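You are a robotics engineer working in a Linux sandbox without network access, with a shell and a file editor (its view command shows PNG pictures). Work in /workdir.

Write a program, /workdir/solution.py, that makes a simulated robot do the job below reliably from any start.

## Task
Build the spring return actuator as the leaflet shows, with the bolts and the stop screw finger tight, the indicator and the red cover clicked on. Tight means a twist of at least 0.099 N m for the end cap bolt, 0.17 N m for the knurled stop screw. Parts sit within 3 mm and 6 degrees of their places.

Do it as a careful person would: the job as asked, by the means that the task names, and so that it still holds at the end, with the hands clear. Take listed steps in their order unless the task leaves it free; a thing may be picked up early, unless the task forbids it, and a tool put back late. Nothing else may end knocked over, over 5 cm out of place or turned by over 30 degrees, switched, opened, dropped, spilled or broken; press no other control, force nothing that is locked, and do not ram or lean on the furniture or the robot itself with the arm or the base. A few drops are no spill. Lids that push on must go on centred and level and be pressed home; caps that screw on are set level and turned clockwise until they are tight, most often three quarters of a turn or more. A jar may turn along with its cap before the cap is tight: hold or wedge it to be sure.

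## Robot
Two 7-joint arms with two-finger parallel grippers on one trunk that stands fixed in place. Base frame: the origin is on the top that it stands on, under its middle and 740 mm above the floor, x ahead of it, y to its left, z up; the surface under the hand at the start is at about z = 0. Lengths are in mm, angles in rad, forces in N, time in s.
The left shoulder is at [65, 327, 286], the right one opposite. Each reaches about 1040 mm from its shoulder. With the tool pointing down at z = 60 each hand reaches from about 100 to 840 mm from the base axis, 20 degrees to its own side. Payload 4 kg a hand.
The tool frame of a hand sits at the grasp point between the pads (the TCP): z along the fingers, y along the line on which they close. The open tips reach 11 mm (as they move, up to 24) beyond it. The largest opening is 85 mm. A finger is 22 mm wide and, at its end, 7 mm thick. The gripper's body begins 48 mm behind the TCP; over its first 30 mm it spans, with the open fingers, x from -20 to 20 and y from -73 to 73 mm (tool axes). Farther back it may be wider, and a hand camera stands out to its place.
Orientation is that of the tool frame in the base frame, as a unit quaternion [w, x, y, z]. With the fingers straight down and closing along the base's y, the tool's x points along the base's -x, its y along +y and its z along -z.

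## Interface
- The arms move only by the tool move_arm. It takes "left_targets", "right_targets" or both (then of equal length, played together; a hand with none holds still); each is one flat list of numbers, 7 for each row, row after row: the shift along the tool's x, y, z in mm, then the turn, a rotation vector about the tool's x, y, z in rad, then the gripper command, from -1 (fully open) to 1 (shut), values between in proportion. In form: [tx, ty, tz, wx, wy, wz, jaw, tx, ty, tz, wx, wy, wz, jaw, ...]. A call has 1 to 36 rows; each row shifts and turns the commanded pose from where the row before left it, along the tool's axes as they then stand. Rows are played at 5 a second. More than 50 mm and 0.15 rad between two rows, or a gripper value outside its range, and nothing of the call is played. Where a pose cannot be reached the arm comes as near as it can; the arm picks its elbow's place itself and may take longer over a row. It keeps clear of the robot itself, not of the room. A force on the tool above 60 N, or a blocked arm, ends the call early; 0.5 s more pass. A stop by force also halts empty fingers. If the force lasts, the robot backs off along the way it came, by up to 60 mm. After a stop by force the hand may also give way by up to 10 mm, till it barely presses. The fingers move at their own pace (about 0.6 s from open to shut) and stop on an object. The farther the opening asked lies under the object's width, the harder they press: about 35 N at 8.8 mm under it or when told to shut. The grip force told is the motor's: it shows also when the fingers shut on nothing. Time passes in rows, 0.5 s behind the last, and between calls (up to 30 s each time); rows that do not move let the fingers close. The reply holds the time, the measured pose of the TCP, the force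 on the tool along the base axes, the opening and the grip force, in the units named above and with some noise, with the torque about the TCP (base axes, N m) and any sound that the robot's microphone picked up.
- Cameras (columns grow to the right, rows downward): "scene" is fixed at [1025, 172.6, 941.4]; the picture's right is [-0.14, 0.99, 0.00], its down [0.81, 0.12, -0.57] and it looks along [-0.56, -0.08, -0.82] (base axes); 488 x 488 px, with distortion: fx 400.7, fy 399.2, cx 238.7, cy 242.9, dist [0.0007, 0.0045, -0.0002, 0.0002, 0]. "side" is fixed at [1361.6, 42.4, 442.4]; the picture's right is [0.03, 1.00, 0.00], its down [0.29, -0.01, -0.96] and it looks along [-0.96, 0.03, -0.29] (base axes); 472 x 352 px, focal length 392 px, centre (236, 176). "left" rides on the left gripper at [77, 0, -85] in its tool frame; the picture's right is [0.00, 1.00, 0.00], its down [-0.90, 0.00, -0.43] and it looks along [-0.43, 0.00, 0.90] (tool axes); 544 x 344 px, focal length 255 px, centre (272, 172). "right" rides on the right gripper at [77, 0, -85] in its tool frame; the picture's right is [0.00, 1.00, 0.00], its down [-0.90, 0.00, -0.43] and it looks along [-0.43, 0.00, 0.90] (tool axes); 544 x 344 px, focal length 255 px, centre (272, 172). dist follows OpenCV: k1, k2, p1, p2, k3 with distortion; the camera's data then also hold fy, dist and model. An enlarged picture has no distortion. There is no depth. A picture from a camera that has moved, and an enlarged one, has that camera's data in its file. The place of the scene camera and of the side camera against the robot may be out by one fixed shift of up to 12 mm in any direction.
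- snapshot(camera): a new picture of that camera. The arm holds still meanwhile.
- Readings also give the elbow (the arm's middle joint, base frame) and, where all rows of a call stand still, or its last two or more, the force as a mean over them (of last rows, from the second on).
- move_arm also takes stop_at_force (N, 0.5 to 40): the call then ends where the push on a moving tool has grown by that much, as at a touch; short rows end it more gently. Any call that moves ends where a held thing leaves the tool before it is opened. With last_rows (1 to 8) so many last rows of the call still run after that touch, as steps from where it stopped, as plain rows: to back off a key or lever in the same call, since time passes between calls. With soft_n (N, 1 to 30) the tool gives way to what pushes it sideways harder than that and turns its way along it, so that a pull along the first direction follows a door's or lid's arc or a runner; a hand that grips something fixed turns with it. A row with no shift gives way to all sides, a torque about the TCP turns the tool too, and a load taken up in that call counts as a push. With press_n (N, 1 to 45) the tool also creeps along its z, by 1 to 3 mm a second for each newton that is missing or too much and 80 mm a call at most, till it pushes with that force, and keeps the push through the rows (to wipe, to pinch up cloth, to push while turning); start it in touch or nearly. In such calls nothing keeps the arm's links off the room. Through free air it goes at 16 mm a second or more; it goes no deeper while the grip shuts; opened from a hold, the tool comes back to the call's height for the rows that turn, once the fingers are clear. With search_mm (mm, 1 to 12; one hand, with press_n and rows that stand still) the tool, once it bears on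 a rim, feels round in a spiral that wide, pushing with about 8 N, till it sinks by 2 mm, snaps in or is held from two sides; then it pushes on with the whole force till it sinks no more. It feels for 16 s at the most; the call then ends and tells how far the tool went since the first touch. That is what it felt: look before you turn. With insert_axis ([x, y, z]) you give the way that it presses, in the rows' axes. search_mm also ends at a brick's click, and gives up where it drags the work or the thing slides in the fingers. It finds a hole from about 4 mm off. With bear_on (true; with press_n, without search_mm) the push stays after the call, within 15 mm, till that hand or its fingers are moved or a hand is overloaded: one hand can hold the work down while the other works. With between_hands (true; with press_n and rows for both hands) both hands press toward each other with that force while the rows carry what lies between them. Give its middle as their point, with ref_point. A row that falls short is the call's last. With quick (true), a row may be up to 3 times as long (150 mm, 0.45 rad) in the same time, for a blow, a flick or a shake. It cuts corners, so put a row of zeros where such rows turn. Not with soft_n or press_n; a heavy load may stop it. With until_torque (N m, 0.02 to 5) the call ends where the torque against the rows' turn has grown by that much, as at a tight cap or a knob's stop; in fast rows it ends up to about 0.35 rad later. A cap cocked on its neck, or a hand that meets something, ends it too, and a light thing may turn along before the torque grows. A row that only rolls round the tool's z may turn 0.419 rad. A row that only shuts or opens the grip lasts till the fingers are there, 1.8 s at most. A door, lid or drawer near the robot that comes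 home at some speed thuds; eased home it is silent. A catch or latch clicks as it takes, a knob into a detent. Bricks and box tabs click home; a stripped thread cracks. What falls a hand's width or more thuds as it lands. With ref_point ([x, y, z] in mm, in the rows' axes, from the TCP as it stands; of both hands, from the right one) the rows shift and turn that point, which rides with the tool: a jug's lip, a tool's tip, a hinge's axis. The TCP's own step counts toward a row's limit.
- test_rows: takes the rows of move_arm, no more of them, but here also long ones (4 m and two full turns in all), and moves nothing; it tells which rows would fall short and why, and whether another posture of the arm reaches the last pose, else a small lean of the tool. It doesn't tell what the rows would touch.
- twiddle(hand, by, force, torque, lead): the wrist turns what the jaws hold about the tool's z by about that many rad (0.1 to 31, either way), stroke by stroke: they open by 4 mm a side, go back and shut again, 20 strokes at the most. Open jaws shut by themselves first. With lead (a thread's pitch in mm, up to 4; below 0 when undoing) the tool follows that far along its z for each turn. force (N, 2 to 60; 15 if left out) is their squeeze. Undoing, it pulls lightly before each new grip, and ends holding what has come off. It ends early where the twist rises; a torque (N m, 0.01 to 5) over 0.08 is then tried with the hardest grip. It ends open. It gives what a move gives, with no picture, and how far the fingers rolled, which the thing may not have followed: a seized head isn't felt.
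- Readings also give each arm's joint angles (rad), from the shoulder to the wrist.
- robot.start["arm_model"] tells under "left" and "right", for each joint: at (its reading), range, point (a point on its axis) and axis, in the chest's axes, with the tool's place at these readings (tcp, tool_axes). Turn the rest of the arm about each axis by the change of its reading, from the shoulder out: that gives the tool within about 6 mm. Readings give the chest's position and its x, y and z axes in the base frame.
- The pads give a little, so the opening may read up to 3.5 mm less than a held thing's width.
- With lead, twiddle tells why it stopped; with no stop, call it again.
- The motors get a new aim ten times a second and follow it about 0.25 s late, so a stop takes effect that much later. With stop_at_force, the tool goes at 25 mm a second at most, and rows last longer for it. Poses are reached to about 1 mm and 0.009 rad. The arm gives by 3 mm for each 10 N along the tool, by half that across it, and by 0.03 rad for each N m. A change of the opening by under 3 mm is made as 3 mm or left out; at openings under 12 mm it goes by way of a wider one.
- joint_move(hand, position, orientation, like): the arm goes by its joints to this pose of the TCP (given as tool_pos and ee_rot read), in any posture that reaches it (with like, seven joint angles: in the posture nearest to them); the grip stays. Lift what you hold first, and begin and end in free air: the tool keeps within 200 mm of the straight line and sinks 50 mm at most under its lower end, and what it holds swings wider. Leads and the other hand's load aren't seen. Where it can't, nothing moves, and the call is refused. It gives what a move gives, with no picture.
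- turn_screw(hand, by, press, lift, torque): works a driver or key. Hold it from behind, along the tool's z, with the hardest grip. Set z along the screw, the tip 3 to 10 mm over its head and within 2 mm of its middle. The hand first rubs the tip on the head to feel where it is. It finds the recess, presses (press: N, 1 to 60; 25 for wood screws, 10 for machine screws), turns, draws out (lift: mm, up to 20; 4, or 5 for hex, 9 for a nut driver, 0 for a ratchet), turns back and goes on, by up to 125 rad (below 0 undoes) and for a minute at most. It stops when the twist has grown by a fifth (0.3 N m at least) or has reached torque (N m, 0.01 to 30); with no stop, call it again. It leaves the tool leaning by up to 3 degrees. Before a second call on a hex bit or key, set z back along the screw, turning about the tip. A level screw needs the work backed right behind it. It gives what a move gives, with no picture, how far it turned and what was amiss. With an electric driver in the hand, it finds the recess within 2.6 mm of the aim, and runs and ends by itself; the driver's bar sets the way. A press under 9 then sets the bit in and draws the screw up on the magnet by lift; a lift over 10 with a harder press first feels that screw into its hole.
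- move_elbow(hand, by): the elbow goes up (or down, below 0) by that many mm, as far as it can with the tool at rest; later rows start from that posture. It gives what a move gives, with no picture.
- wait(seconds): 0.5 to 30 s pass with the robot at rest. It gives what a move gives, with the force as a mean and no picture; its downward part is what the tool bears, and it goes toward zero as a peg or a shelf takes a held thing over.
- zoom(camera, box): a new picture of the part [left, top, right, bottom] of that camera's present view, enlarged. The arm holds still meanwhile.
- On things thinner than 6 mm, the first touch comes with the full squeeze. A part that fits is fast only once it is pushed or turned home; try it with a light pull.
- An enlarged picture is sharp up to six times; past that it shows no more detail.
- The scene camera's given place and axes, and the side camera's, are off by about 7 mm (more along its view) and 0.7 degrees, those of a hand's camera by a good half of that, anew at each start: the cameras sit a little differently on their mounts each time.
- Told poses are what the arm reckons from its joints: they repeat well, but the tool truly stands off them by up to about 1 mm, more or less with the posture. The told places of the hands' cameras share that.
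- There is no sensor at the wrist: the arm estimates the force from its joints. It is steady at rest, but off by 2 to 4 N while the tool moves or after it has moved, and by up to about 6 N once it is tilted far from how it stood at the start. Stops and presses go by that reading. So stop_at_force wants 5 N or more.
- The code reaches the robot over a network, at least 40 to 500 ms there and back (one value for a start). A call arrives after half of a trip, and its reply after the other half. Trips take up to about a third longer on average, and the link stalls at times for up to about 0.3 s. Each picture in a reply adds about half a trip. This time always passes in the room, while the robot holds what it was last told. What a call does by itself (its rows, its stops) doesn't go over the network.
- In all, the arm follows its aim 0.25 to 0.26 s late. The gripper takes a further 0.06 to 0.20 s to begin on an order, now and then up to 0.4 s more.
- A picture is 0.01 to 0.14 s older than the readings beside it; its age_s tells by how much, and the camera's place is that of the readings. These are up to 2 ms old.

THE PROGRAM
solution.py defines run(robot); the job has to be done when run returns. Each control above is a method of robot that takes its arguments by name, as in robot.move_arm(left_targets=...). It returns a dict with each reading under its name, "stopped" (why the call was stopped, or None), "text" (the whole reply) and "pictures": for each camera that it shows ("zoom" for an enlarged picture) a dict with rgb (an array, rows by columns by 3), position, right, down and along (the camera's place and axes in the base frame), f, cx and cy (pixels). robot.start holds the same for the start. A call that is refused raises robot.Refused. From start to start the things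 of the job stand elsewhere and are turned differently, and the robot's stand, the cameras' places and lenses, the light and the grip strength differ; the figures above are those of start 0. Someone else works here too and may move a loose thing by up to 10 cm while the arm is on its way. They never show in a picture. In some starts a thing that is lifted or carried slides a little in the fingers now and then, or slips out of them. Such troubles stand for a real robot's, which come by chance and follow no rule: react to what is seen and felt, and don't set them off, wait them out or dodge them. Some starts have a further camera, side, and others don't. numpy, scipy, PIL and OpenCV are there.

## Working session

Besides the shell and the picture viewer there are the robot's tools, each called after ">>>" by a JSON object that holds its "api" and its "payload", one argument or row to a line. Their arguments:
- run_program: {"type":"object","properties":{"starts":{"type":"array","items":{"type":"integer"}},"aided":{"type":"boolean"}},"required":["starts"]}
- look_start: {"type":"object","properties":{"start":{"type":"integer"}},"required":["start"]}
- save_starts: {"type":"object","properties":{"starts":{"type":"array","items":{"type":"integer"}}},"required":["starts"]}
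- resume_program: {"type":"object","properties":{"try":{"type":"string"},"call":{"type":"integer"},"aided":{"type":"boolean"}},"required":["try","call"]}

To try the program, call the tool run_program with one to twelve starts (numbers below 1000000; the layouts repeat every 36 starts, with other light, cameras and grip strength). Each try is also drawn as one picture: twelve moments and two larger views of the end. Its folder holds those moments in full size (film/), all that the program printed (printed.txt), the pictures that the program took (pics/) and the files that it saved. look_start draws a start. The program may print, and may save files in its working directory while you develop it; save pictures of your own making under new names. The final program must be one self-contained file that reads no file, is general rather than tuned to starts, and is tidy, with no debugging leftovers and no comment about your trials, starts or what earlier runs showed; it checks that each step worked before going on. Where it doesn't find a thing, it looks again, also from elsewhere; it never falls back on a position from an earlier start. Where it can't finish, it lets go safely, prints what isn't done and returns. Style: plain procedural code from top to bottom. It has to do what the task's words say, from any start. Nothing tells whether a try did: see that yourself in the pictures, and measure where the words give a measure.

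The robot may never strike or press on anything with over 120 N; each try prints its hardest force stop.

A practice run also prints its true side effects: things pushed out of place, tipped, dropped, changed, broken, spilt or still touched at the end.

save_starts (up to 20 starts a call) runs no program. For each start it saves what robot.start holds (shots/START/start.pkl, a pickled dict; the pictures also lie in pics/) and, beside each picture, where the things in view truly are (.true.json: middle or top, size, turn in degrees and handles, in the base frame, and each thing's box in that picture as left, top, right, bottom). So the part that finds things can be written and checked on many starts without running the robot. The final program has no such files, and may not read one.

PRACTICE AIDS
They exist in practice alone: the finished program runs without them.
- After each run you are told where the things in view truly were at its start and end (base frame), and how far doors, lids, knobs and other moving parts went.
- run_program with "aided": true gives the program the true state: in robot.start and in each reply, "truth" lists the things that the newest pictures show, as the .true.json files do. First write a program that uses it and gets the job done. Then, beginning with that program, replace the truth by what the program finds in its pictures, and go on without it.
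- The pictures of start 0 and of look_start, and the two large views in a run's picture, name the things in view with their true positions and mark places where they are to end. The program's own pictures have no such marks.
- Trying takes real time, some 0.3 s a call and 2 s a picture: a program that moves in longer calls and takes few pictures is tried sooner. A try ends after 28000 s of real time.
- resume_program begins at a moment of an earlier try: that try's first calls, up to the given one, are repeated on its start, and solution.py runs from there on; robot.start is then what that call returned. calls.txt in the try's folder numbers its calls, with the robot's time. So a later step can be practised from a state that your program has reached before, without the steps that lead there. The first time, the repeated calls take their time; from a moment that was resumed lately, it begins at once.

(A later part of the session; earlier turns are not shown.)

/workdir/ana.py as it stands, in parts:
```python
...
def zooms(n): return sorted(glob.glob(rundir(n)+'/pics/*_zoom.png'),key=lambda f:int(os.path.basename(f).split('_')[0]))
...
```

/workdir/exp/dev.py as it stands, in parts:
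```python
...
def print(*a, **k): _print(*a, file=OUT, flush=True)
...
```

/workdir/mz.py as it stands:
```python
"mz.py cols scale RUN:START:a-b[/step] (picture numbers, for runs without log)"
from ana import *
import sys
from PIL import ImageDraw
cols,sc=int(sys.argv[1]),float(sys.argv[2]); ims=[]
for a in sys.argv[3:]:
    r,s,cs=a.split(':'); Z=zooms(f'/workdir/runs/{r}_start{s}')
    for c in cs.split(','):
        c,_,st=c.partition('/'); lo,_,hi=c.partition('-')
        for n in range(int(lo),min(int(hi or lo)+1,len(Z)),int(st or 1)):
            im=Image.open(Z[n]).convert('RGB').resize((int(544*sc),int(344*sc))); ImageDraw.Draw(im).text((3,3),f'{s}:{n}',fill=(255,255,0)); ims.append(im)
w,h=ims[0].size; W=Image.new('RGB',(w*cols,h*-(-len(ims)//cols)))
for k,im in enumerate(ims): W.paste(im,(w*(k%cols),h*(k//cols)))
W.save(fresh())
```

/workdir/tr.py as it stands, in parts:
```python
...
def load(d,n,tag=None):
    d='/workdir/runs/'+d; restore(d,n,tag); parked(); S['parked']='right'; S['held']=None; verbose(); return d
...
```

>>> {"api": "run_program", "payload": {
  "starts": [72,74,75,76,77,78,79,81,82,84,85,136]
}}

```text
start 72: the program ran to its end; ended at 2325 s after 927 calls; force stops 0; side effects: none; picture: runs/029_start72/film.png
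truly, at the start (base frame, mm): actuator pinion middle [573.0, 219.0, 19.0], turned 45.0 degrees; pinion bush middle [609.0, 265.0, 23.0], turned 45.0 degrees; thrust collar middle [650.0, 297.0, 21.0], turned 45.0 degrees; actuator piston middle [334.0, 34.0, 51.0], turned 74.0 degrees; return spring middle [358.0, -152.0, 19.0], turned 172.0 degrees; return spring middle [182.0, 138.0, 19.0], turned 29.0 degrees; return spring middle [211.0, 93.0, 19.0], turned 28.0 degrees; return spring middle [381.0, -96.0, 19.0], turned 130.0 degrees; return spring middle [442.0, 44.0, 19.0], turned 138.0 degrees; return spring middle [274.0, -159.0, 19.0], turned -136.0 degrees; end cap seal middle [138.0, 4.0, 17.0], turned 45.0 degrees; actuator end cap middle [497.0, 116.0, 26.0], turned -38.0 degrees; sealing washer middle [517.0, 331.0, 16.0], turned 45.0 degrees; indicator cap middle [689.0, 335.0, 25.0], turned 45.0 degrees; end cap bolt middle [430.0, 345.0, 34.0], turned 45.0 degrees; end cap bolt middle [462.0, 378.0, 34.0], turned 45.0 degrees
truly, at the end (base frame, mm): actuator pinion middle [375.0, 191.0, 99.0], turned 45.0 degrees; pinion bush middle [398.0, 169.0, 100.0], turned 45.0 degrees; thrust collar middle [408.0, 158.0, 99.0], turned 45.0 degrees; actuator piston middle [364.0, 201.0, 125.0], turned 46.0 degrees; return spring middle [357.0, 225.0, 163.0], turned -82.0 degrees; return spring middle [347.0, 183.0, 163.0], turned -169.0 degrees; return spring middle [389.0, 195.0, 163.0], turned 169.0 degrees; return spring middle [371.0, 177.0, 163.0], turned -75.0 degrees; end cap seal middle [364.0, 202.0, 152.0], turned 128.0 degrees; actuator end cap middle [364.0, 202.0, 180.0], turned -45.0 degrees; sealing washer middle [364.0, 201.0, 205.0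], turned 59.0 degrees; indicator cap middle [417.0, 149.0, 99.0], turned 45.0 degrees; end cap bolt middle [364.0, 151.0, 170.0], turned 66.0 degrees; end cap bolt middle [364.0, 253.0, 170.0], turned -23.0 degrees; end cap bolt middle [415.0, 202.0, 170.0], turned 85.0 degrees; end cap bolt middle [313.0, 202.0, 170.0], turned -49.0 degrees
Trying again: a move was cut short (stopped in row 3 (left hand): the held thing left the tool; the commanded pose is now the measured one).
Trying again: the fingers did not close on the seal.
Trying again: the fingers did not close on the seal.
The actuator is built.

start 74: the program ran to its end; ended at 2203 s after 896 calls; force stops 0; side effects: none; picture: runs/029_start74/film.png
truly, at the start (base frame, mm): actuator pinion middle [573.0, 219.0, 19.0], turned 45.0 degrees; pinion bush middle [609.0, 265.0, 23.0], turned 45.0 degrees; thrust collar middle [650.0, 297.0, 21.0], turned 45.0 degrees; actuator piston middle [335.0, 44.0, 50.0], turned 153.0 degrees; return spring middle [185.0, -215.0, 19.0], turned 134.0 degrees; return spring middle [117.0, -107.0, 19.0], turned 166.0 degrees; return spring middle [459.0, -51.0, 19.0], turned -68.0 degrees; return spring middle [447.0, 59.0, 19.0], turned -179.0 degrees; return spring middle [196.0, 250.0, 19.0], turned 97.0 degrees; return spring middle [462.0, 193.0, 19.0], turned -23.0 degrees; end cap seal middle [138.0, 4.0, 17.0], turned 45.0 degrees; actuator end cap middle [141.0, 165.0, 26.0], turned -146.0 degrees; sealing washer middle [517.0, 331.0, 16.0], turned 45.0 degrees; indicator cap middle [689.0, 335.0, 25.0], turned 45.0 degrees; end cap bolt middle [430.0, 345.0, 34.0], turned 45.0 degrees; end cap bolt middle [462.0, 378.0,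 34.0], turned 45.0 degrees
truly, at the end (base frame, mm): actuator pinion middle [375.0, 191.0, 99.0], turned 45.0 degrees; pinion bush middle [397.0, 168.0, 100.0], turned 45.0 degrees; thrust collar middle [408.0, 158.0, 99.0], turned 45.0 degrees; actuator piston middle [365.0, 202.0, 125.0], turned 45.0 degrees; return spring middle [371.0, 177.0, 163.0], turned 103.0 degrees; return spring middle [340.0, 209.0, 163.0], turned -91.0 degrees; return spring middle [389.0, 195.0, 163.0], turned -38.0 degrees; return spring middle [346.0, 184.0, 163.0], turned -119.0 degrees; return spring middle [383.0, 219.0, 163.0], turned 6.0 degrees; return spring middle [358.0, 226.0, 163.0], turned 7.0 degrees; end cap seal middle [364.0, 202.0, 152.0], turned -15.0 degrees; actuator end cap middle [364.0, 201.0, 180.0], turned -135.0 degrees; sealing washer middle [364.0, 201.0, 205.0], turned 60.0 degrees; indicator cap middle [417.0, 149.0, 99.0], turned 45.0 degrees; end cap bolt middle [364.0, 253.0, 170.0], turned 19.0 degrees; end cap bolt middle [364.0, 151.0, 170.0], turned 13.0 degrees
The actuator is built.

start 75: the program ran to its end; ended at 2354 s after 906 calls; force stops 0; side effects: none; picture: runs/029_start75/film.png
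truly, at the start (base frame, mm): actuator pinion middle [608.0, 184.0, 19.0], turned 45.0 degrees; pinion bush middle [645.0, 229.0, 23.0], turned 45.0 degrees; thrust collar middle [686.0, 262.0, 21.0], turned 45.0 degrees; actuator piston middle [230.0, 283.0, 18.0], turned 63.0 degrees; return spring middle [402.0, 62.0, 19.0], turned 71.0 degrees; return spring middle [281.0, -25.0, 19.0], turned 113.0 degrees; return spring middle [495.0, 68.0, 19.0], turned 17.0 degrees; return spring middle [336.0, -178.0, 19.0], turned -110.0 degrees; return spring middle [579.0, 74.0, 19.0], turned -8.0 degrees; return spring middle [368.0, -31.0, 25.0], turned -86.0 degrees; end cap seal middle [173.0, -32.0, 17.0], turned 45.0 degrees; actuator end cap middle [313.0, 51.0, 26.0], turned 44.0 degrees; sealing washer middle [553.0, 296.0, 16.0], turned 45.0 degrees; indicator cap middle [724.0, 300.0, 25.0], turned 45.0 degrees; end cap bolt middle [465.0, 310.0, 34.0], turned 45.0 degrees; end cap bolt middle [498.0, 342.0, 34.0], turned 45.0 degrees
truly, at the end (base frame, mm): actuator pinion middle [410.0, 156.0, 99.0], turned 45.0 degrees; pinion bush middle [433.0, 133.0, 100.0], turned 45.0 degrees; thrust collar middle [443.0, 122.0, 99.0], turned 45.0 degrees; actuator piston middle [400.0, 166.0, 125.0], turned 45.0 degrees; return spring middle [394.0, 190.0, 163.0], turned 60.0 degrees; return spring middle [417.0, 184.0, 163.0], turned 80.0 degrees; return spring middle [383.0, 149.0, 163.0], turned 46.0 degrees; return spring middle [376.0, 172.0, 163.0], turned -34.0 degrees; return spring middle [424.0, 159.0, 163.0], turned -8.0 degrees; return spring middle [406.0, 142.0, 163.0], turned -71.0 degrees; end cap seal middle [400.0, 166.0, 152.0], turned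 -136.0 degrees; actuator end cap middle [400.0, 166.0, 180.0], turned 45.0 degrees; sealing washer middle [400.0, 165.0, 205.0], turned 60.0 degrees; indicator cap middle [452.0, 114.0, 99.0], turned 45.0 degrees; end cap bolt middle [349.0, 166.0, 170.0], turned 64.0 degrees; end cap bolt middle [450.0, 166.0, 170.0], turned 13.0 degrees
Trying again: the stop screw is not where it was.
The actuator is built.

start 76: the program ran to its end; ended at 2245 s after 910 calls; force stops 0; side effects: none; picture: runs/029_start76/film.png
truly, at the start (base frame, mm): actuator pinion middle [573.0, 149.0, 19.0], turned 45.0 degrees; pinion bush middle [609.0, 194.0, 23.0], turned 45.0 degrees; thrust collar middle [650.0, 227.0, 21.0], turned 45.0 degrees; actuator piston middle [242.0, -286.0, 18.0], turned 62.0 degrees; return spring middle [243.0, -2.0, 19.0], turned -161.0 degrees; return spring middle [62.0, -201.0, 19.0], turned -135.0 degrees; return spring middle [408.0, 13.0, 19.0], turned 171.0 degrees; return spring middle [227.0, 63.0, 19.0], turned -131.0 degrees; return spring middle [463.0, -31.0, 19.0], turned -47.0 degrees; return spring middle [575.0, 53.0, 19.0], turned -142.0 degrees; end cap seal middle [133.0, -62.0, 17.0], turned 46.0 degrees; actuator end cap middle [203.0, 174.0, 26.0], turned -14.0 degrees; sealing washer middle [517.0, 260.0, 16.0], turned 45.0 degrees; indicator cap middle [689.0, 265.0, 25.0], turned 45.0 degrees; end cap bolt middle [430.0, 275.0, 34.0], turned 45.0 degrees; end cap bolt middle [462.0, 307.0, 34.0], turned 45.0 degrees
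truly, at the end (base frame, mm): actuator pinion middle [375.0, 120.0, 100.0], turned 45.0 degrees; pinion bush middle [397.0, 98.0, 100.0], turned 45.0 degrees; thrust collar middle [408.0, 87.0, 99.0], turned 45.0 degrees; actuator piston middle [364.0, 130.0, 125.0], turned 46.0 degrees; return spring middle [372.0, 107.0, 163.0], turned -85.0 degrees; return spring middle [382.0, 149.0, 163.0], turned 151.0 degrees; return spring middle [358.0, 155.0, 163.0], turned -114.0 degrees; return spring middle [340.0, 137.0, 163.0], turned -10.0 degrees; return spring middle [347.0, 113.0, 163.0], turned 13.0 degrees; return spring middle [388.0, 124.0, 163.0], turned -142.0 degrees; end cap seal middle [365.0, 131.0, 152.0], turned 106.0 degrees; actuator end cap middle [364.0, 131.0, 180.0], turned -45.0 degrees; sealing washer middle [364.0, 131.0, 205.0], turned 46.0 degrees; indicator cap middle [417.0, 78.0, 99.0], turned 45.0 degrees; end cap bolt middle [313.0, 131.0, 170.0], turned -10.0 degrees; end cap bolt middle [415.0, 131.0, 170.0], turned 11.0 degrees
Trying again: a move was cut short (stopped in row 2 (left hand): the held thing left the tool; the commanded pose is now the measured one).
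The actuator is built.

start 77: the program ran to its end; ended at 2115 s after 858 calls; force stops 0; side effects: none; picture: runs/029_start77/film.png
truly, at the start (base frame, mm): actuator pinion middle [573.0, 219.0, 19.0], turned 45.0 degrees; pinion bush middle [609.0, 265.0, 23.0], turned 45.0 degrees; thrust collar middle [650.0, 297.0, 21.0], turned 45.0 degrees; actuator piston middle [421.0, -29.0, 18.0], turned 35.0 degrees; return spring middle [177.0, 141.0, 19.0], turned 43.0 degrees; return spring middle [470.0, 83.0, 19.0], turned -133.0 degrees; return spring middle [226.0, -12.0, 19.0], turned 111.0 degrees; return spring middle [315.0, -117.0, 19.0], turned -4.0 degrees; return spring middle [275.0, -132.0, 19.0], turned -101.0 degrees; return spring middle [208.0, 49.0, 19.0], turned 74.0 degrees; end cap seal middle [134.0, 9.0, 17.0], turned 44.0 degrees; actuator end cap middle [189.0, 255.0, 26.0], turned -54.0 degrees; sealing washer middle [517.0, 331.0, 16.0], turned 45.0 degrees; indicator cap middle [689.0, 335.0, 25.0], turned 45.0 degrees; end cap bolt middle [430.0, 345.0, 34.0], turned 45.0 degrees; end cap bolt middle [462.0, 378.0, 34.0], turned 45.0 degrees
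truly, at the end (base frame, mm): actuator pinion middle [375.0, 191.0, 99.0], turned 45.0 degrees; pinion bush middle [397.0, 169.0, 100.0], turned 45.0 degrees; thrust collar middle [408.0, 158.0, 99.0], turned 45.0 degrees; actuator piston middle [365.0, 201.0, 125.0], turned 45.0 degrees; return spring middle [389.0, 195.0, 163.0], turned -132.0 degrees; return spring middle [371.0, 177.0, 163.0], turned 171.0 degrees; return spring middle [347.0, 183.0, 163.0], turned 87.0 degrees; return spring middle [358.0, 225.0, 163.0], turned 19.0 degrees; actuator end cap middle [364.0, 202.0, 180.0], turned -45.0 degrees; sealing washer middle [365.0, 202.0, 205.0], turned 89.0 degrees; indicator cap middle [417.0, 149.0, 99.0], turned 45.0 degrees; end cap bolt middle [364.0, 253.0, 170.0], turned 85.0 degrees; end cap bolt middle [364.0, 151.0, 170.0], turned 84.0 degrees; end cap bolt middle [313.0, 202.0, 170.0], turned 70.0 degrees; end cap bolt middle [415.0, 202.0, 170.0], turned -35.0 degrees; knurled stop screw middle [364.0, 202.0, 199.0], turned 57.0 degrees
Taking another way: it found no way there; nothing moved.
Taking another way: it found no way there; nothing moved.
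The actuator is built.

start 78: the program ran to its end; ended at 2371 s after 861 calls; force stops 0; side effects: none; picture: runs/029_start78/film.png
truly, at the start (base frame, mm): actuator pinion middle [573.0, 149.0, 19.0], turned 45.0 degrees; pinion bush middle [609.0, 194.0, 23.0], turned 45.0 degrees; thrust collar middle [650.0, 227.0, 21.0], turned 45.0 degrees; actuator piston middle [170.0, 143.0, 18.0], turned 85.0 degrees; return spring middle [37.0, -143.0, 19.0], turned -113.0 degrees; return spring middle [74.0, -125.0, 19.0], turned -116.0 degrees; return spring middle [403.0, -155.0, 19.0], turned 118.0 degrees; return spring middle [69.0, -243.0, 19.0], turned 31.0 degrees; return spring middle [228.0, 81.0, 19.0], turned 66.0 degrees; return spring middle [233.0, -6.0, 19.0], turned 68.0 degrees; end cap seal middle [138.0, -67.0, 17.0], turned 45.0 degrees; actuator end cap middle [452.0, -21.0, 26.0], turned -177.0 degrees; sealing washer middle [517.0, 260.0, 16.0], turned 45.0 degrees; indicator cap middle [689.0, 265.0, 25.0], turned 45.0 degrees; end cap bolt middle [430.0, 275.0, 34.0], turned 45.0 degrees; end cap bolt middle [462.0, 307.0, 34.0], turned 45.0 degrees
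truly, at the end (base frame, mm): actuator pinion middle [375.0, 120.0, 99.0], turned 45.0 degrees; pinion bush middle [397.0, 98.0, 100.0], turned 45.0 degrees; thrust collar middle [408.0, 87.0, 99.0], turned 45.0 degrees; return spring middle [371.0, 106.0, 163.0], turned 66.0 degrees; return spring middle [340.0, 137.0, 163.0], turned 48.0 degrees; return spring middle [388.0, 124.0, 163.0], turned 148.0 degrees; return spring middle [382.0, 148.0, 163.0], turned -73.0 degrees; return spring middle [358.0, 155.0, 163.0], turned 173.0 degrees; end cap seal middle [364.0, 131.0, 152.0], turned -74.0 degrees; actuator end cap middle [364.0, 131.0, 180.0], turned 135.0 degrees; sealing washer middle [364.0, 131.0, 205.0], turned 59.0 degrees; indicator cap middle [417.0, 78.0, 99.0], turned 45.0 degrees; end cap bolt middle [415.0, 131.0, 170.0], turned 6.0 degrees; end cap bolt middle [313.0, 131.0, 170.0], turned 57.0 degrees; end cap bolt middle [364.0, 182.0, 170.0], turned 70.0 degrees; end cap bolt middle [364.0, 80.0, 170.0], turned 56.0 degrees
The actuator is built.

start 79: the program ran to its end; ended at 2312 s after 862 calls; force stops 0; side effects: none; picture: runs/029_start79/film.png
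truly, at the start (base frame, mm): actuator pinion middle [573.0, 149.0, 19.0], turned 45.0 degrees; pinion bush middle [609.0, 194.0, 23.0], turned 45.0 degrees; thrust collar middle [650.0, 227.0, 21.0], turned 45.0 degrees; actuator piston middle [347.0, -209.0, 18.0], turned 168.0 degrees; return spring middle [495.0, -74.0, 19.0], turned -65.0 degrees; return spring middle [223.0, 77.0, 19.0], turned -7.0 degrees; return spring middle [312.0, 21.0, 19.0], turned -15.0 degrees; return spring middle [219.0, -85.0, 19.0], turned 96.0 degrees; return spring middle [100.0, -145.0, 19.0], turned -47.0 degrees; return spring middle [180.0, 23.0, 19.0], turned -150.0 degrees; end cap seal middle [138.0, -67.0, 17.0], turned 45.0 degrees; actuator end cap middle [239.0, 248.0, 26.0], turned -123.0 degrees; sealing washer middle [517.0, 260.0, 16.0], turned 45.0 degrees; indicator cap middle [689.0, 265.0, 25.0], turned 45.0 degrees; end cap bolt middle [430.0, 275.0, 34.0], turned 45.0 degrees; end cap bolt middle [462.0, 307.0, 34.0], turned 45.0 degrees
truly, at the end (base frame, mm): actuator pinion middle [375.0, 120.0, 99.0], turned 45.0 degrees; pinion bush middle [398.0, 98.0, 100.0], turned 45.0 degrees; thrust collar middle [408.0, 87.0, 99.0], turned 45.0 degrees; actuator piston middle [364.0, 130.0, 125.0], turned 45.0 degrees; return spring middle [388.0, 124.0, 163.0], turned -37.0 degrees; return spring middle [370.0, 107.0, 163.0], turned 114.0 degrees; return spring middle [346.0, 113.0, 163.0], turned 44.0 degrees; return spring middle [357.0, 155.0, 163.0], turned -160.0 degrees; return spring middle [381.0, 148.0, 163.0], turned 103.0 degrees; return spring middle [340.0, 137.0, 163.0], turned -75.0 degrees; end cap seal middle [364.0, 130.0, 152.0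], turned 46.0 degrees; actuator end cap middle [364.0, 131.0, 180.0], turned -135.0 degrees; sealing washer middle [364.0, 131.0, 205.0], turned 60.0 degrees; indicator cap middle [417.0, 78.0, 99.0], turned 45.0 degrees; end cap bolt middle [364.0, 182.0, 170.0], turned 65.0 degrees; end cap bolt middle [364.0, 80.0, 170.0], turned 59.0 degrees
The actuator is built.

start 81: the program ran to its end; ended at 2488 s after 895 calls; force stops 0; side effects: none; picture: runs/029_start81/film.png
truly, at the start (base frame, mm): actuator pinion middle [573.0, 219.0, 19.0], turned 45.0 degrees; pinion bush middle [609.0, 265.0, 23.0], turned 45.0 degrees; thrust collar middle [650.0, 297.0, 21.0], turned 45.0 degrees; actuator piston middle [499.0, 138.0, 18.0], turned -171.0 degrees; return spring middle [411.0, 62.0, 19.0], turned 123.0 degrees; return spring middle [363.0, 70.0, 8.0], turned 44.0 degrees; return spring middle [299.0, -134.0, 19.0], turned 30.0 degrees; return spring middle [554.0, 55.0, 19.0], turned 66.0 degrees; return spring middle [42.0, -130.0, 19.0], turned 59.0 degrees; end cap seal middle [138.0, 4.0, 17.0], turned 45.0 degrees; actuator end cap middle [217.0, 98.0, 26.0], turned 42.0 degrees; sealing washer middle [517.0, 331.0, 16.0], turned 45.0 degrees; indicator cap middle [689.0, 335.0, 25.0], turned 45.0 degrees; end cap bolt middle [430.0, 345.0, 34.0], turned 45.0 degrees; end cap bolt middle [462.0, 378.0, 34.0], turned 45.0 degrees; end cap bolt middle [495.0, 410.0, 34.0], turned 45.0 degrees
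truly, at the end (base frame, mm): actuator pinion middle [375.0, 191.0, 100.0], turned 45.0 degrees; pinion bush middle [398.0, 168.0, 100.0], turned 46.0 degrees; thrust collar middle [408.0, 158.0, 99.0], turned 45.0 degrees; actuator piston middle [365.0, 201.0, 125.0], turned 46.0 degrees; return spring middle [347.0, 183.0, 163.0], turned -177.0 degrees; return spring middle [382.0, 219.0, 163.0], turned 46.0 degrees; return spring middle [358.0, 226.0, 163.0], turned 136.0 degrees; return spring middle [389.0, 195.0, 163.0], turned 77.0 degrees; return spring middle [340.0, 208.0, 163.0], turned 57.0 degrees; end cap seal middle [365.0, 202.0, 152.0], turned -135.0 degrees; actuator end cap middle [364.0, 202.0, 180.0], turned 45.0 degrees; sealing washer middle [364.0, 202.0, 205.0], turned 60.0 degrees; indicator cap middle [417.0, 149.0, 99.0], turned 45.0 degrees; end cap bolt middle [364.0, 151.0, 170.0], turned 5.0 degrees; end cap bolt middle [364.0, 253.0, 170.0], turned 28.0 degrees; end cap bolt middle [415.0, 202.0, 170.0], turned 23.0 degrees
The actuator is built.

start 82: the program ran to its end; ended at 2435 s after 869 calls; force stops 0; side effects: none; picture: runs/029_start82/film.png
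truly, at the start (base frame, mm): actuator pinion middle [573.0, 149.0, 19.0], turned 45.0 degrees; pinion bush middle [609.0, 194.0, 23.0], turned 45.0 degrees; thrust collar middle [650.0, 227.0, 21.0], turned 45.0 degrees; actuator piston middle [230.0, -143.0, 28.0], turned 28.0 degrees; return spring middle [191.0, 55.0, 19.0], turned -88.0 degrees; return spring middle [318.0, 50.0, 19.0], turned 136.0 degrees; return spring middle [116.0, -247.0, 19.0], turned 94.0 degrees; return spring middle [192.0, -314.0, 19.0], turned -167.0 degrees; return spring middle [369.0, -126.0, 19.0], turned 31.0 degrees; return spring middle [262.0, -298.0, 19.0], turned 27.0 degrees; end cap seal middle [138.0, -67.0, 17.0], turned 45.0 degrees; actuator end cap middle [229.0, 233.0, 26.0], turned 20.0 degrees; sealing washer middle [517.0, 260.0, 16.0], turned 45.0 degrees; indicator cap middle [689.0, 265.0, 25.0], turned 45.0 degrees; end cap bolt middle [430.0, 275.0, 34.0], turned 45.0 degrees; end cap bolt middle [462.0, 307.0, 34.0], turned 45.0 degrees
truly, at the end (base frame, mm): actuator pinion middle [375.0, 120.0, 99.0], turned 45.0 degrees; pinion bush middle [398.0, 98.0, 100.0], turned 45.0 degrees; thrust collar middle [408.0, 87.0, 99.0], turned 45.0 degrees; actuator piston middle [365.0, 131.0, 125.0], turned 45.0 degrees; return spring middle [347.0, 113.0, 163.0], turned -134.0 degrees; return spring middle [382.0, 149.0, 163.0], turned 20.0 degrees; return spring middle [340.0, 138.0, 163.0], turned 178.0 degrees; return spring middle [389.0, 124.0, 163.0], turned -2.0 degrees; return spring middle [358.0, 155.0, 163.0], turned 147.0 degrees; end cap seal middle [364.0, 131.0, 152.0], turned 105.0 degrees; actuator end cap middle [365.0, 131.0, 180.0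], turned -45.0 degrees; sealing washer middle [364.0, 132.0, 205.0], turned 60.0 degrees; indicator cap middle [417.0, 78.0, 99.0], turned 45.0 degrees; end cap bolt middle [415.0, 131.0, 170.0], turned 6.0 degrees; end cap bolt middle [313.0, 131.0, 170.0], turned -3.0 degrees; end cap bolt middle [364.0, 182.0, 170.0], turned 69.0 degrees
The actuator is built.

start 84: the program ran to its end; ended at 2442 s after 881 calls; force stops 0; side effects: none; picture: runs/029_start84/film.png
truly, at the start (base frame, mm): actuator pinion middle [573.0, 219.0, 19.0], turned 45.0 degrees; pinion bush middle [609.0, 265.0, 23.0], turned 45.0 degrees; thrust collar middle [650.0, 297.0, 21.0], turned 45.0 degrees; actuator piston middle [348.0, -62.0, 29.0], turned -22.0 degrees; return spring middle [69.0, -84.0, 19.0], turned 135.0 degrees; return spring middle [326.0, -151.0, 19.0], turned 78.0 degrees; return spring middle [152.0, 118.0, 19.0], turned 135.0 degrees; return spring middle [286.0, 70.0, 19.0], turned 70.0 degrees; return spring middle [222.0, -11.0, 19.0], turned -23.0 degrees; return spring middle [327.0, 277.0, 19.0], turned -83.0 degrees; end cap seal middle [138.0, 4.0, 17.0], turned 45.0 degrees; actuator end cap middle [409.0, 77.0, 26.0], turned -58.0 degrees; sealing washer middle [517.0, 331.0, 16.0], turned 45.0 degrees; indicator cap middle [689.0, 335.0, 25.0], turned 45.0 degrees; end cap bolt middle [430.0, 345.0, 34.0], turned 45.0 degrees; end cap bolt middle [462.0, 378.0, 34.0], turned 45.0 degrees
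truly, at the end (base frame, mm): actuator pinion middle [375.0, 191.0, 99.0], turned 45.0 degrees; pinion bush middle [397.0, 169.0, 100.0], turned 45.0 degrees; thrust collar middle [408.0, 158.0, 99.0], turned 45.0 degrees; actuator piston middle [365.0, 202.0, 125.0], turned 45.0 degrees; return spring middle [382.0, 219.0, 163.0], turned 180.0 degrees; return spring middle [388.0, 195.0, 163.0], turned 108.0 degrees; return spring middle [340.0, 208.0, 163.0], turned -179.0 degrees; return spring middle [346.0, 184.0, 163.0], turned 114.0 degrees; return spring middle [359.0, 226.0, 163.0], turned -159.0 degrees; end cap seal middle [364.0, 201.0, 152.0], turned 165.0 degrees; actuator end cap middle [364.0, 201.0, 180.0], turned -45.0 degrees; sealing washer middle [364.0, 201.0, 205.0], turned 60.0 degrees; indicator cap middle [417.0, 149.0, 99.0], turned 45.0 degrees; end cap bolt middle [313.0, 202.0, 170.0], turned 64.0 degrees; end cap bolt middle [415.0, 202.0, 170.0], turned 87.0 degrees; end cap bolt middle [364.0, 151.0, 170.0], turned 9.0 degrees
The actuator is built.

start 85: the program ran to its end; ended at 2431 s after 891 calls; force stops 0; side effects: none; picture: runs/029_start85/film.png
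truly, at the start (base frame, mm): actuator pinion middle [573.0, 149.0, 19.0], turned 45.0 degrees; pinion bush middle [609.0, 194.0, 23.0], turned 45.0 degrees; thrust collar middle [650.0, 227.0, 21.0], turned 45.0 degrees; actuator piston middle [277.0, -42.0, 46.0], turned 168.0 degrees; return spring middle [428.0, -56.0, 19.0], turned 40.0 degrees; return spring middle [510.0, 32.0, 19.0], turned -129.0 degrees; return spring middle [439.0, -8.0, 19.0], turned -119.0 degrees; return spring middle [165.0, -235.0, 19.0], turned -132.0 degrees; return spring middle [385.0, -155.0, 19.0], turned -157.0 degrees; return spring middle [139.0, -212.0, 19.0], turned -133.0 degrees; end cap seal middle [138.0, -67.0, 17.0], turned 45.0 degrees; actuator end cap middle [199.0, 206.0, 26.0], turned -28.0 degrees; sealing washer middle [517.0, 260.0, 16.0], turned 45.0 degrees; indicator cap middle [689.0, 265.0, 25.0], turned 45.0 degrees; end cap bolt middle [430.0, 275.0, 34.0], turned 45.0 degrees; end cap bolt middle [462.0, 307.0, 34.0], turned 45.0 degrees
truly, at the end (base frame, mm): actuator pinion middle [375.0, 120.0, 99.0], turned 45.0 degrees; pinion bush middle [398.0, 98.0, 100.0], turned 45.0 degrees; thrust collar middle [408.0, 87.0, 99.0], turned 45.0 degrees; actuator piston middle [364.0, 131.0, 125.0], turned 45.0 degrees; return spring middle [358.0, 155.0, 163.0], turned 102.0 degrees; return spring middle [388.0, 124.0, 163.0], turned -102.0 degrees; return spring middle [346.0, 113.0, 163.0], turned -59.0 degrees; return spring middle [382.0, 149.0, 163.0], turned -102.0 degrees; return spring middle [370.0, 106.0, 163.0], turned -81.0 degrees; return spring middle [340.0, 137.0, 163.0], turned -163.0 degrees; actuator end cap middle [364.0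, 131.0, 180.0], turned -45.0 degrees; sealing washer middle [364.0, 131.0, 205.0], turned 58.0 degrees; indicator cap middle [417.0, 78.0, 99.0], turned 45.0 degrees; end cap bolt middle [364.0, 182.0, 170.0], turned 4.0 degrees; end cap bolt middle [364.0, 80.0, 170.0], turned 59.0 degrees; end cap bolt middle [313.0, 131.0, 170.0], turned 52.0 degrees
The actuator is built.

start 136: the program ran to its end; ended at 2343 s after 980 calls; force stops 0; side effects: none; picture: runs/029_start136/film.png
truly, at the start (base frame, mm): actuator pinion middle [573.0, 148.0, 19.0], turned 45.0 degrees; pinion bush middle [610.0, 194.0, 23.0], turned 45.0 degrees; thrust collar middle [651.0, 226.0, 21.0], turned 45.0 degrees; actuator piston middle [506.0, 43.0, 18.0], turned 97.0 degrees; return spring middle [22.0, -119.0, 19.0], turned 103.0 degrees; return spring middle [195.0, -283.0, 19.0], turned 71.0 degrees; return spring middle [319.0, 3.0, 19.0], turned 36.0 degrees; return spring middle [408.0, 6.0, 19.0], turned -69.0 degrees; return spring middle [203.0, 247.0, 19.0], turned 44.0 degrees; return spring middle [458.0, -79.0, 19.0], turned -8.0 degrees; end cap seal middle [138.0, -67.0, 17.0], turned 45.0 degrees; actuator end cap middle [225.0, 18.0, 26.0], turned 45.0 degrees; sealing washer middle [518.0, 260.0, 16.0], turned 45.0 degrees; indicator cap middle [689.0, 264.0, 25.0], turned 45.0 degrees; end cap bolt middle [430.0, 274.0, 34.0], turned 45.0 degrees; end cap bolt middle [462.0, 307.0, 34.0], turned 45.0 degrees
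truly, at the end (base frame, mm): actuator pinion middle [375.0, 120.0, 99.0], turned 45.0 degrees; pinion bush middle [397.0, 98.0, 100.0], turned 45.0 degrees; thrust collar middle [408.0, 87.0, 99.0], turned 45.0 degrees; actuator piston middle [365.0, 130.0, 125.0], turned 45.0 degrees; return spring middle [382.0, 148.0, 163.0], turned 178.0 degrees; return spring middle [358.0, 155.0, 163.0], turned 126.0 degrees; return spring middle [370.0, 106.0, 163.0], turned 29.0 degrees; return spring middle [388.0, 124.0, 163.0], turned 22.0 degrees; actuator end cap middle [364.0, 130.0, 180.0], turned 45.0 degrees; sealing washer middle [364.0, 131.0, 205.0], turned 60.0 degrees; indicator cap middle [417.0, 78.0, 99.0], turned 45.0 degrees; end cap bolt middle [313.0, 131.0, 170.0], turned -163.0 degrees; end cap bolt middle [415.0, 131.0, 170.0], turned 12.0 degrees; end cap bolt middle [364.0, 80.0, 170.0], turned 54.0 degrees; end cap bolt middle [364.0, 182.0, 170.0], turned 72.0 degrees; knurled stop screw middle [364.0, 130.0, 199.0], turned -109.0 degrees
Trying again: a move was cut short (stopped (left hand): the held thing left the tool; the commanded pose is now the measured one).
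The actuator is built.
```

```bash
cd /workdir; cat > tz7.py <<'EOF'
from tk import *
from PIL import Image, ImageDraw
load('025_start40',60,'surveyed'); rows=[]
for s in (72,74,75,76,77,78,79,81,82,84,85,136):
    d=f'/workdir/runs/029_start{s}'; Z=zooms(d)
    calls=[l.split() for l in open(d+'/calls.txt')]; z=-1; last_tw=None
    for c in calls:
        z+=c[3]=='zoom'
        if c[3]=='twiddle': last_tw=z
    def blue(k):
        a=np.asarray(Image.open(Z[k]).convert('RGB').resize((68,43)),float)[8:35,17:51]; return ((a[...,2]>1.5*a[...,0])).mean()
    def red(k):
        a=np.asarray(Image.open(Z[k]).convert('RGB').resize((68,43)),float); return ((a[...,0]>1.9*a[...,1])).mean()
    # last picture of the springs before the cap is looked at
    cap=next(k for k in range(140,len(Z)) if blue(k)>0.45 and red(k-1)>0.05)
    rows.append((s,[cap-13,last_tw+1,len(Z)-1],Z))
W=Image.new('RGB',(6*300,6*190))
for i,(s,ks,Z) in enumerate(rows):
    for j,k in enumerate(ks):
        im=Image.open(Z[k]).convert('RGB').resize((300,190)); ImageDraw.Draw(im).text((3,3),f'{s}:{k}',fill='yellow'); W.paste(im,(300*(3*(i%2)+j),190*(i//2)))
W.save('v/c.png')
EOF
OMP_NUM_THREADS=1 python3 tz7.py
```

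```text
(no output)
```

View /workdir/v/c.png

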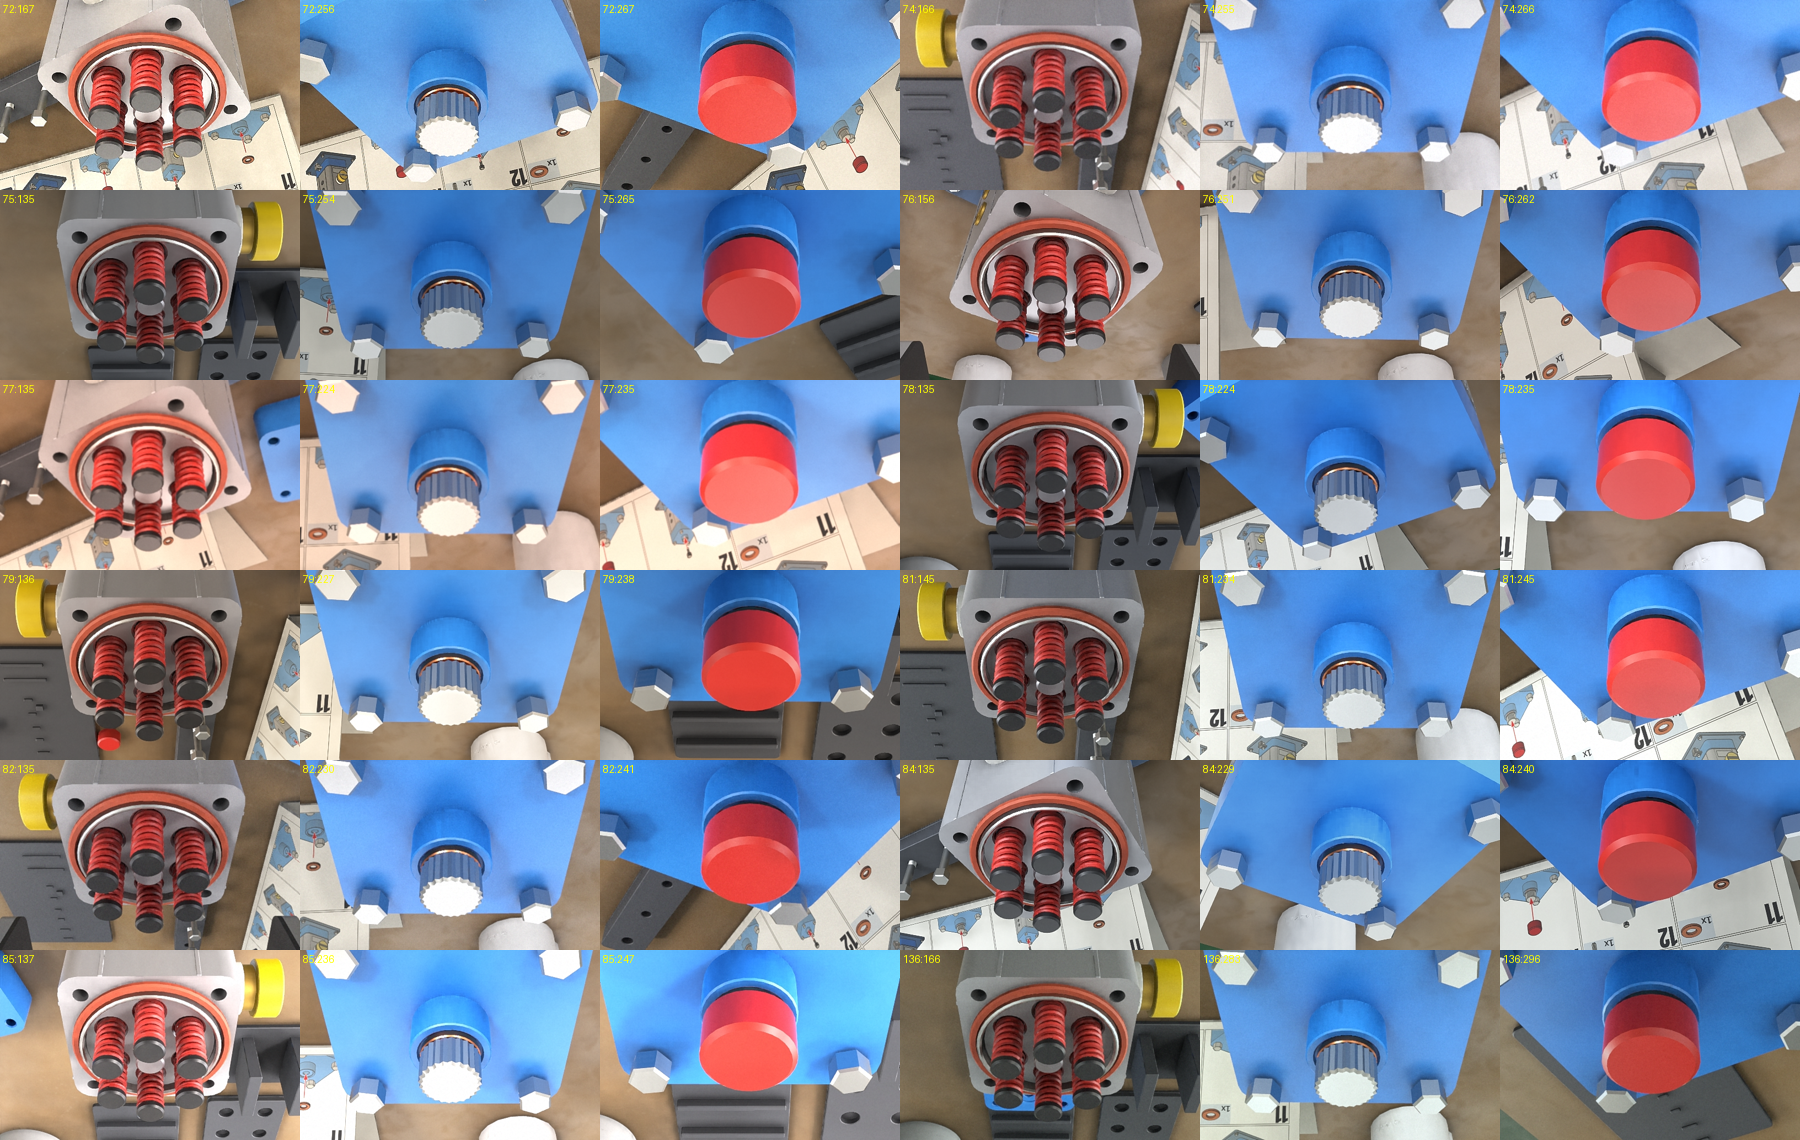

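```bash
cd /workdir; cmp solution.py runs/029_start136/solution.py && echo "same as tested"; grep -n -i -E "truth|note\(|open\(|pickle|debug|trial|earlier run|start [0-9]|/workdir" solution.py; grep -n "print(" solution.py | cut -c1-130; python3 - <<'EOF'
import ast,re
s=open('solution.py').read(); t=ast.parse(s)
names=[n.name for n in t.body if isinstance(n,(ast.FunctionDef,ast.ClassDef))]+[x.id for n in t.body if isinstance(n,ast.Assign) for y in n.targets for x in ast.walk(y) if isinstance(x,ast.Name)]
print('unused:',[n for n in names if len(re.findall(r'\b'+n+r'\b',s))<2], len(s.splitlines()),'lines')
EOF
python3 mz.py 14 0.23 029:72:28-165/2 029:76:28-155/2 029:136:28-165/2 029:136:180-262/3
```

```text
same as tested
835:            print(f"Taking another way: {refusal}.")
2146:    print(f"Trying again: {trouble}.")
2279:        print(f"Stopped: {trouble}.")
2285:        print(f"The hand could not be parked: {trouble}.")
2286:    print("Not done: " + ", ".join(to_do) + "." if to_do else "The actuator is built.")
unused: ['on_level'] 2286 lines
```

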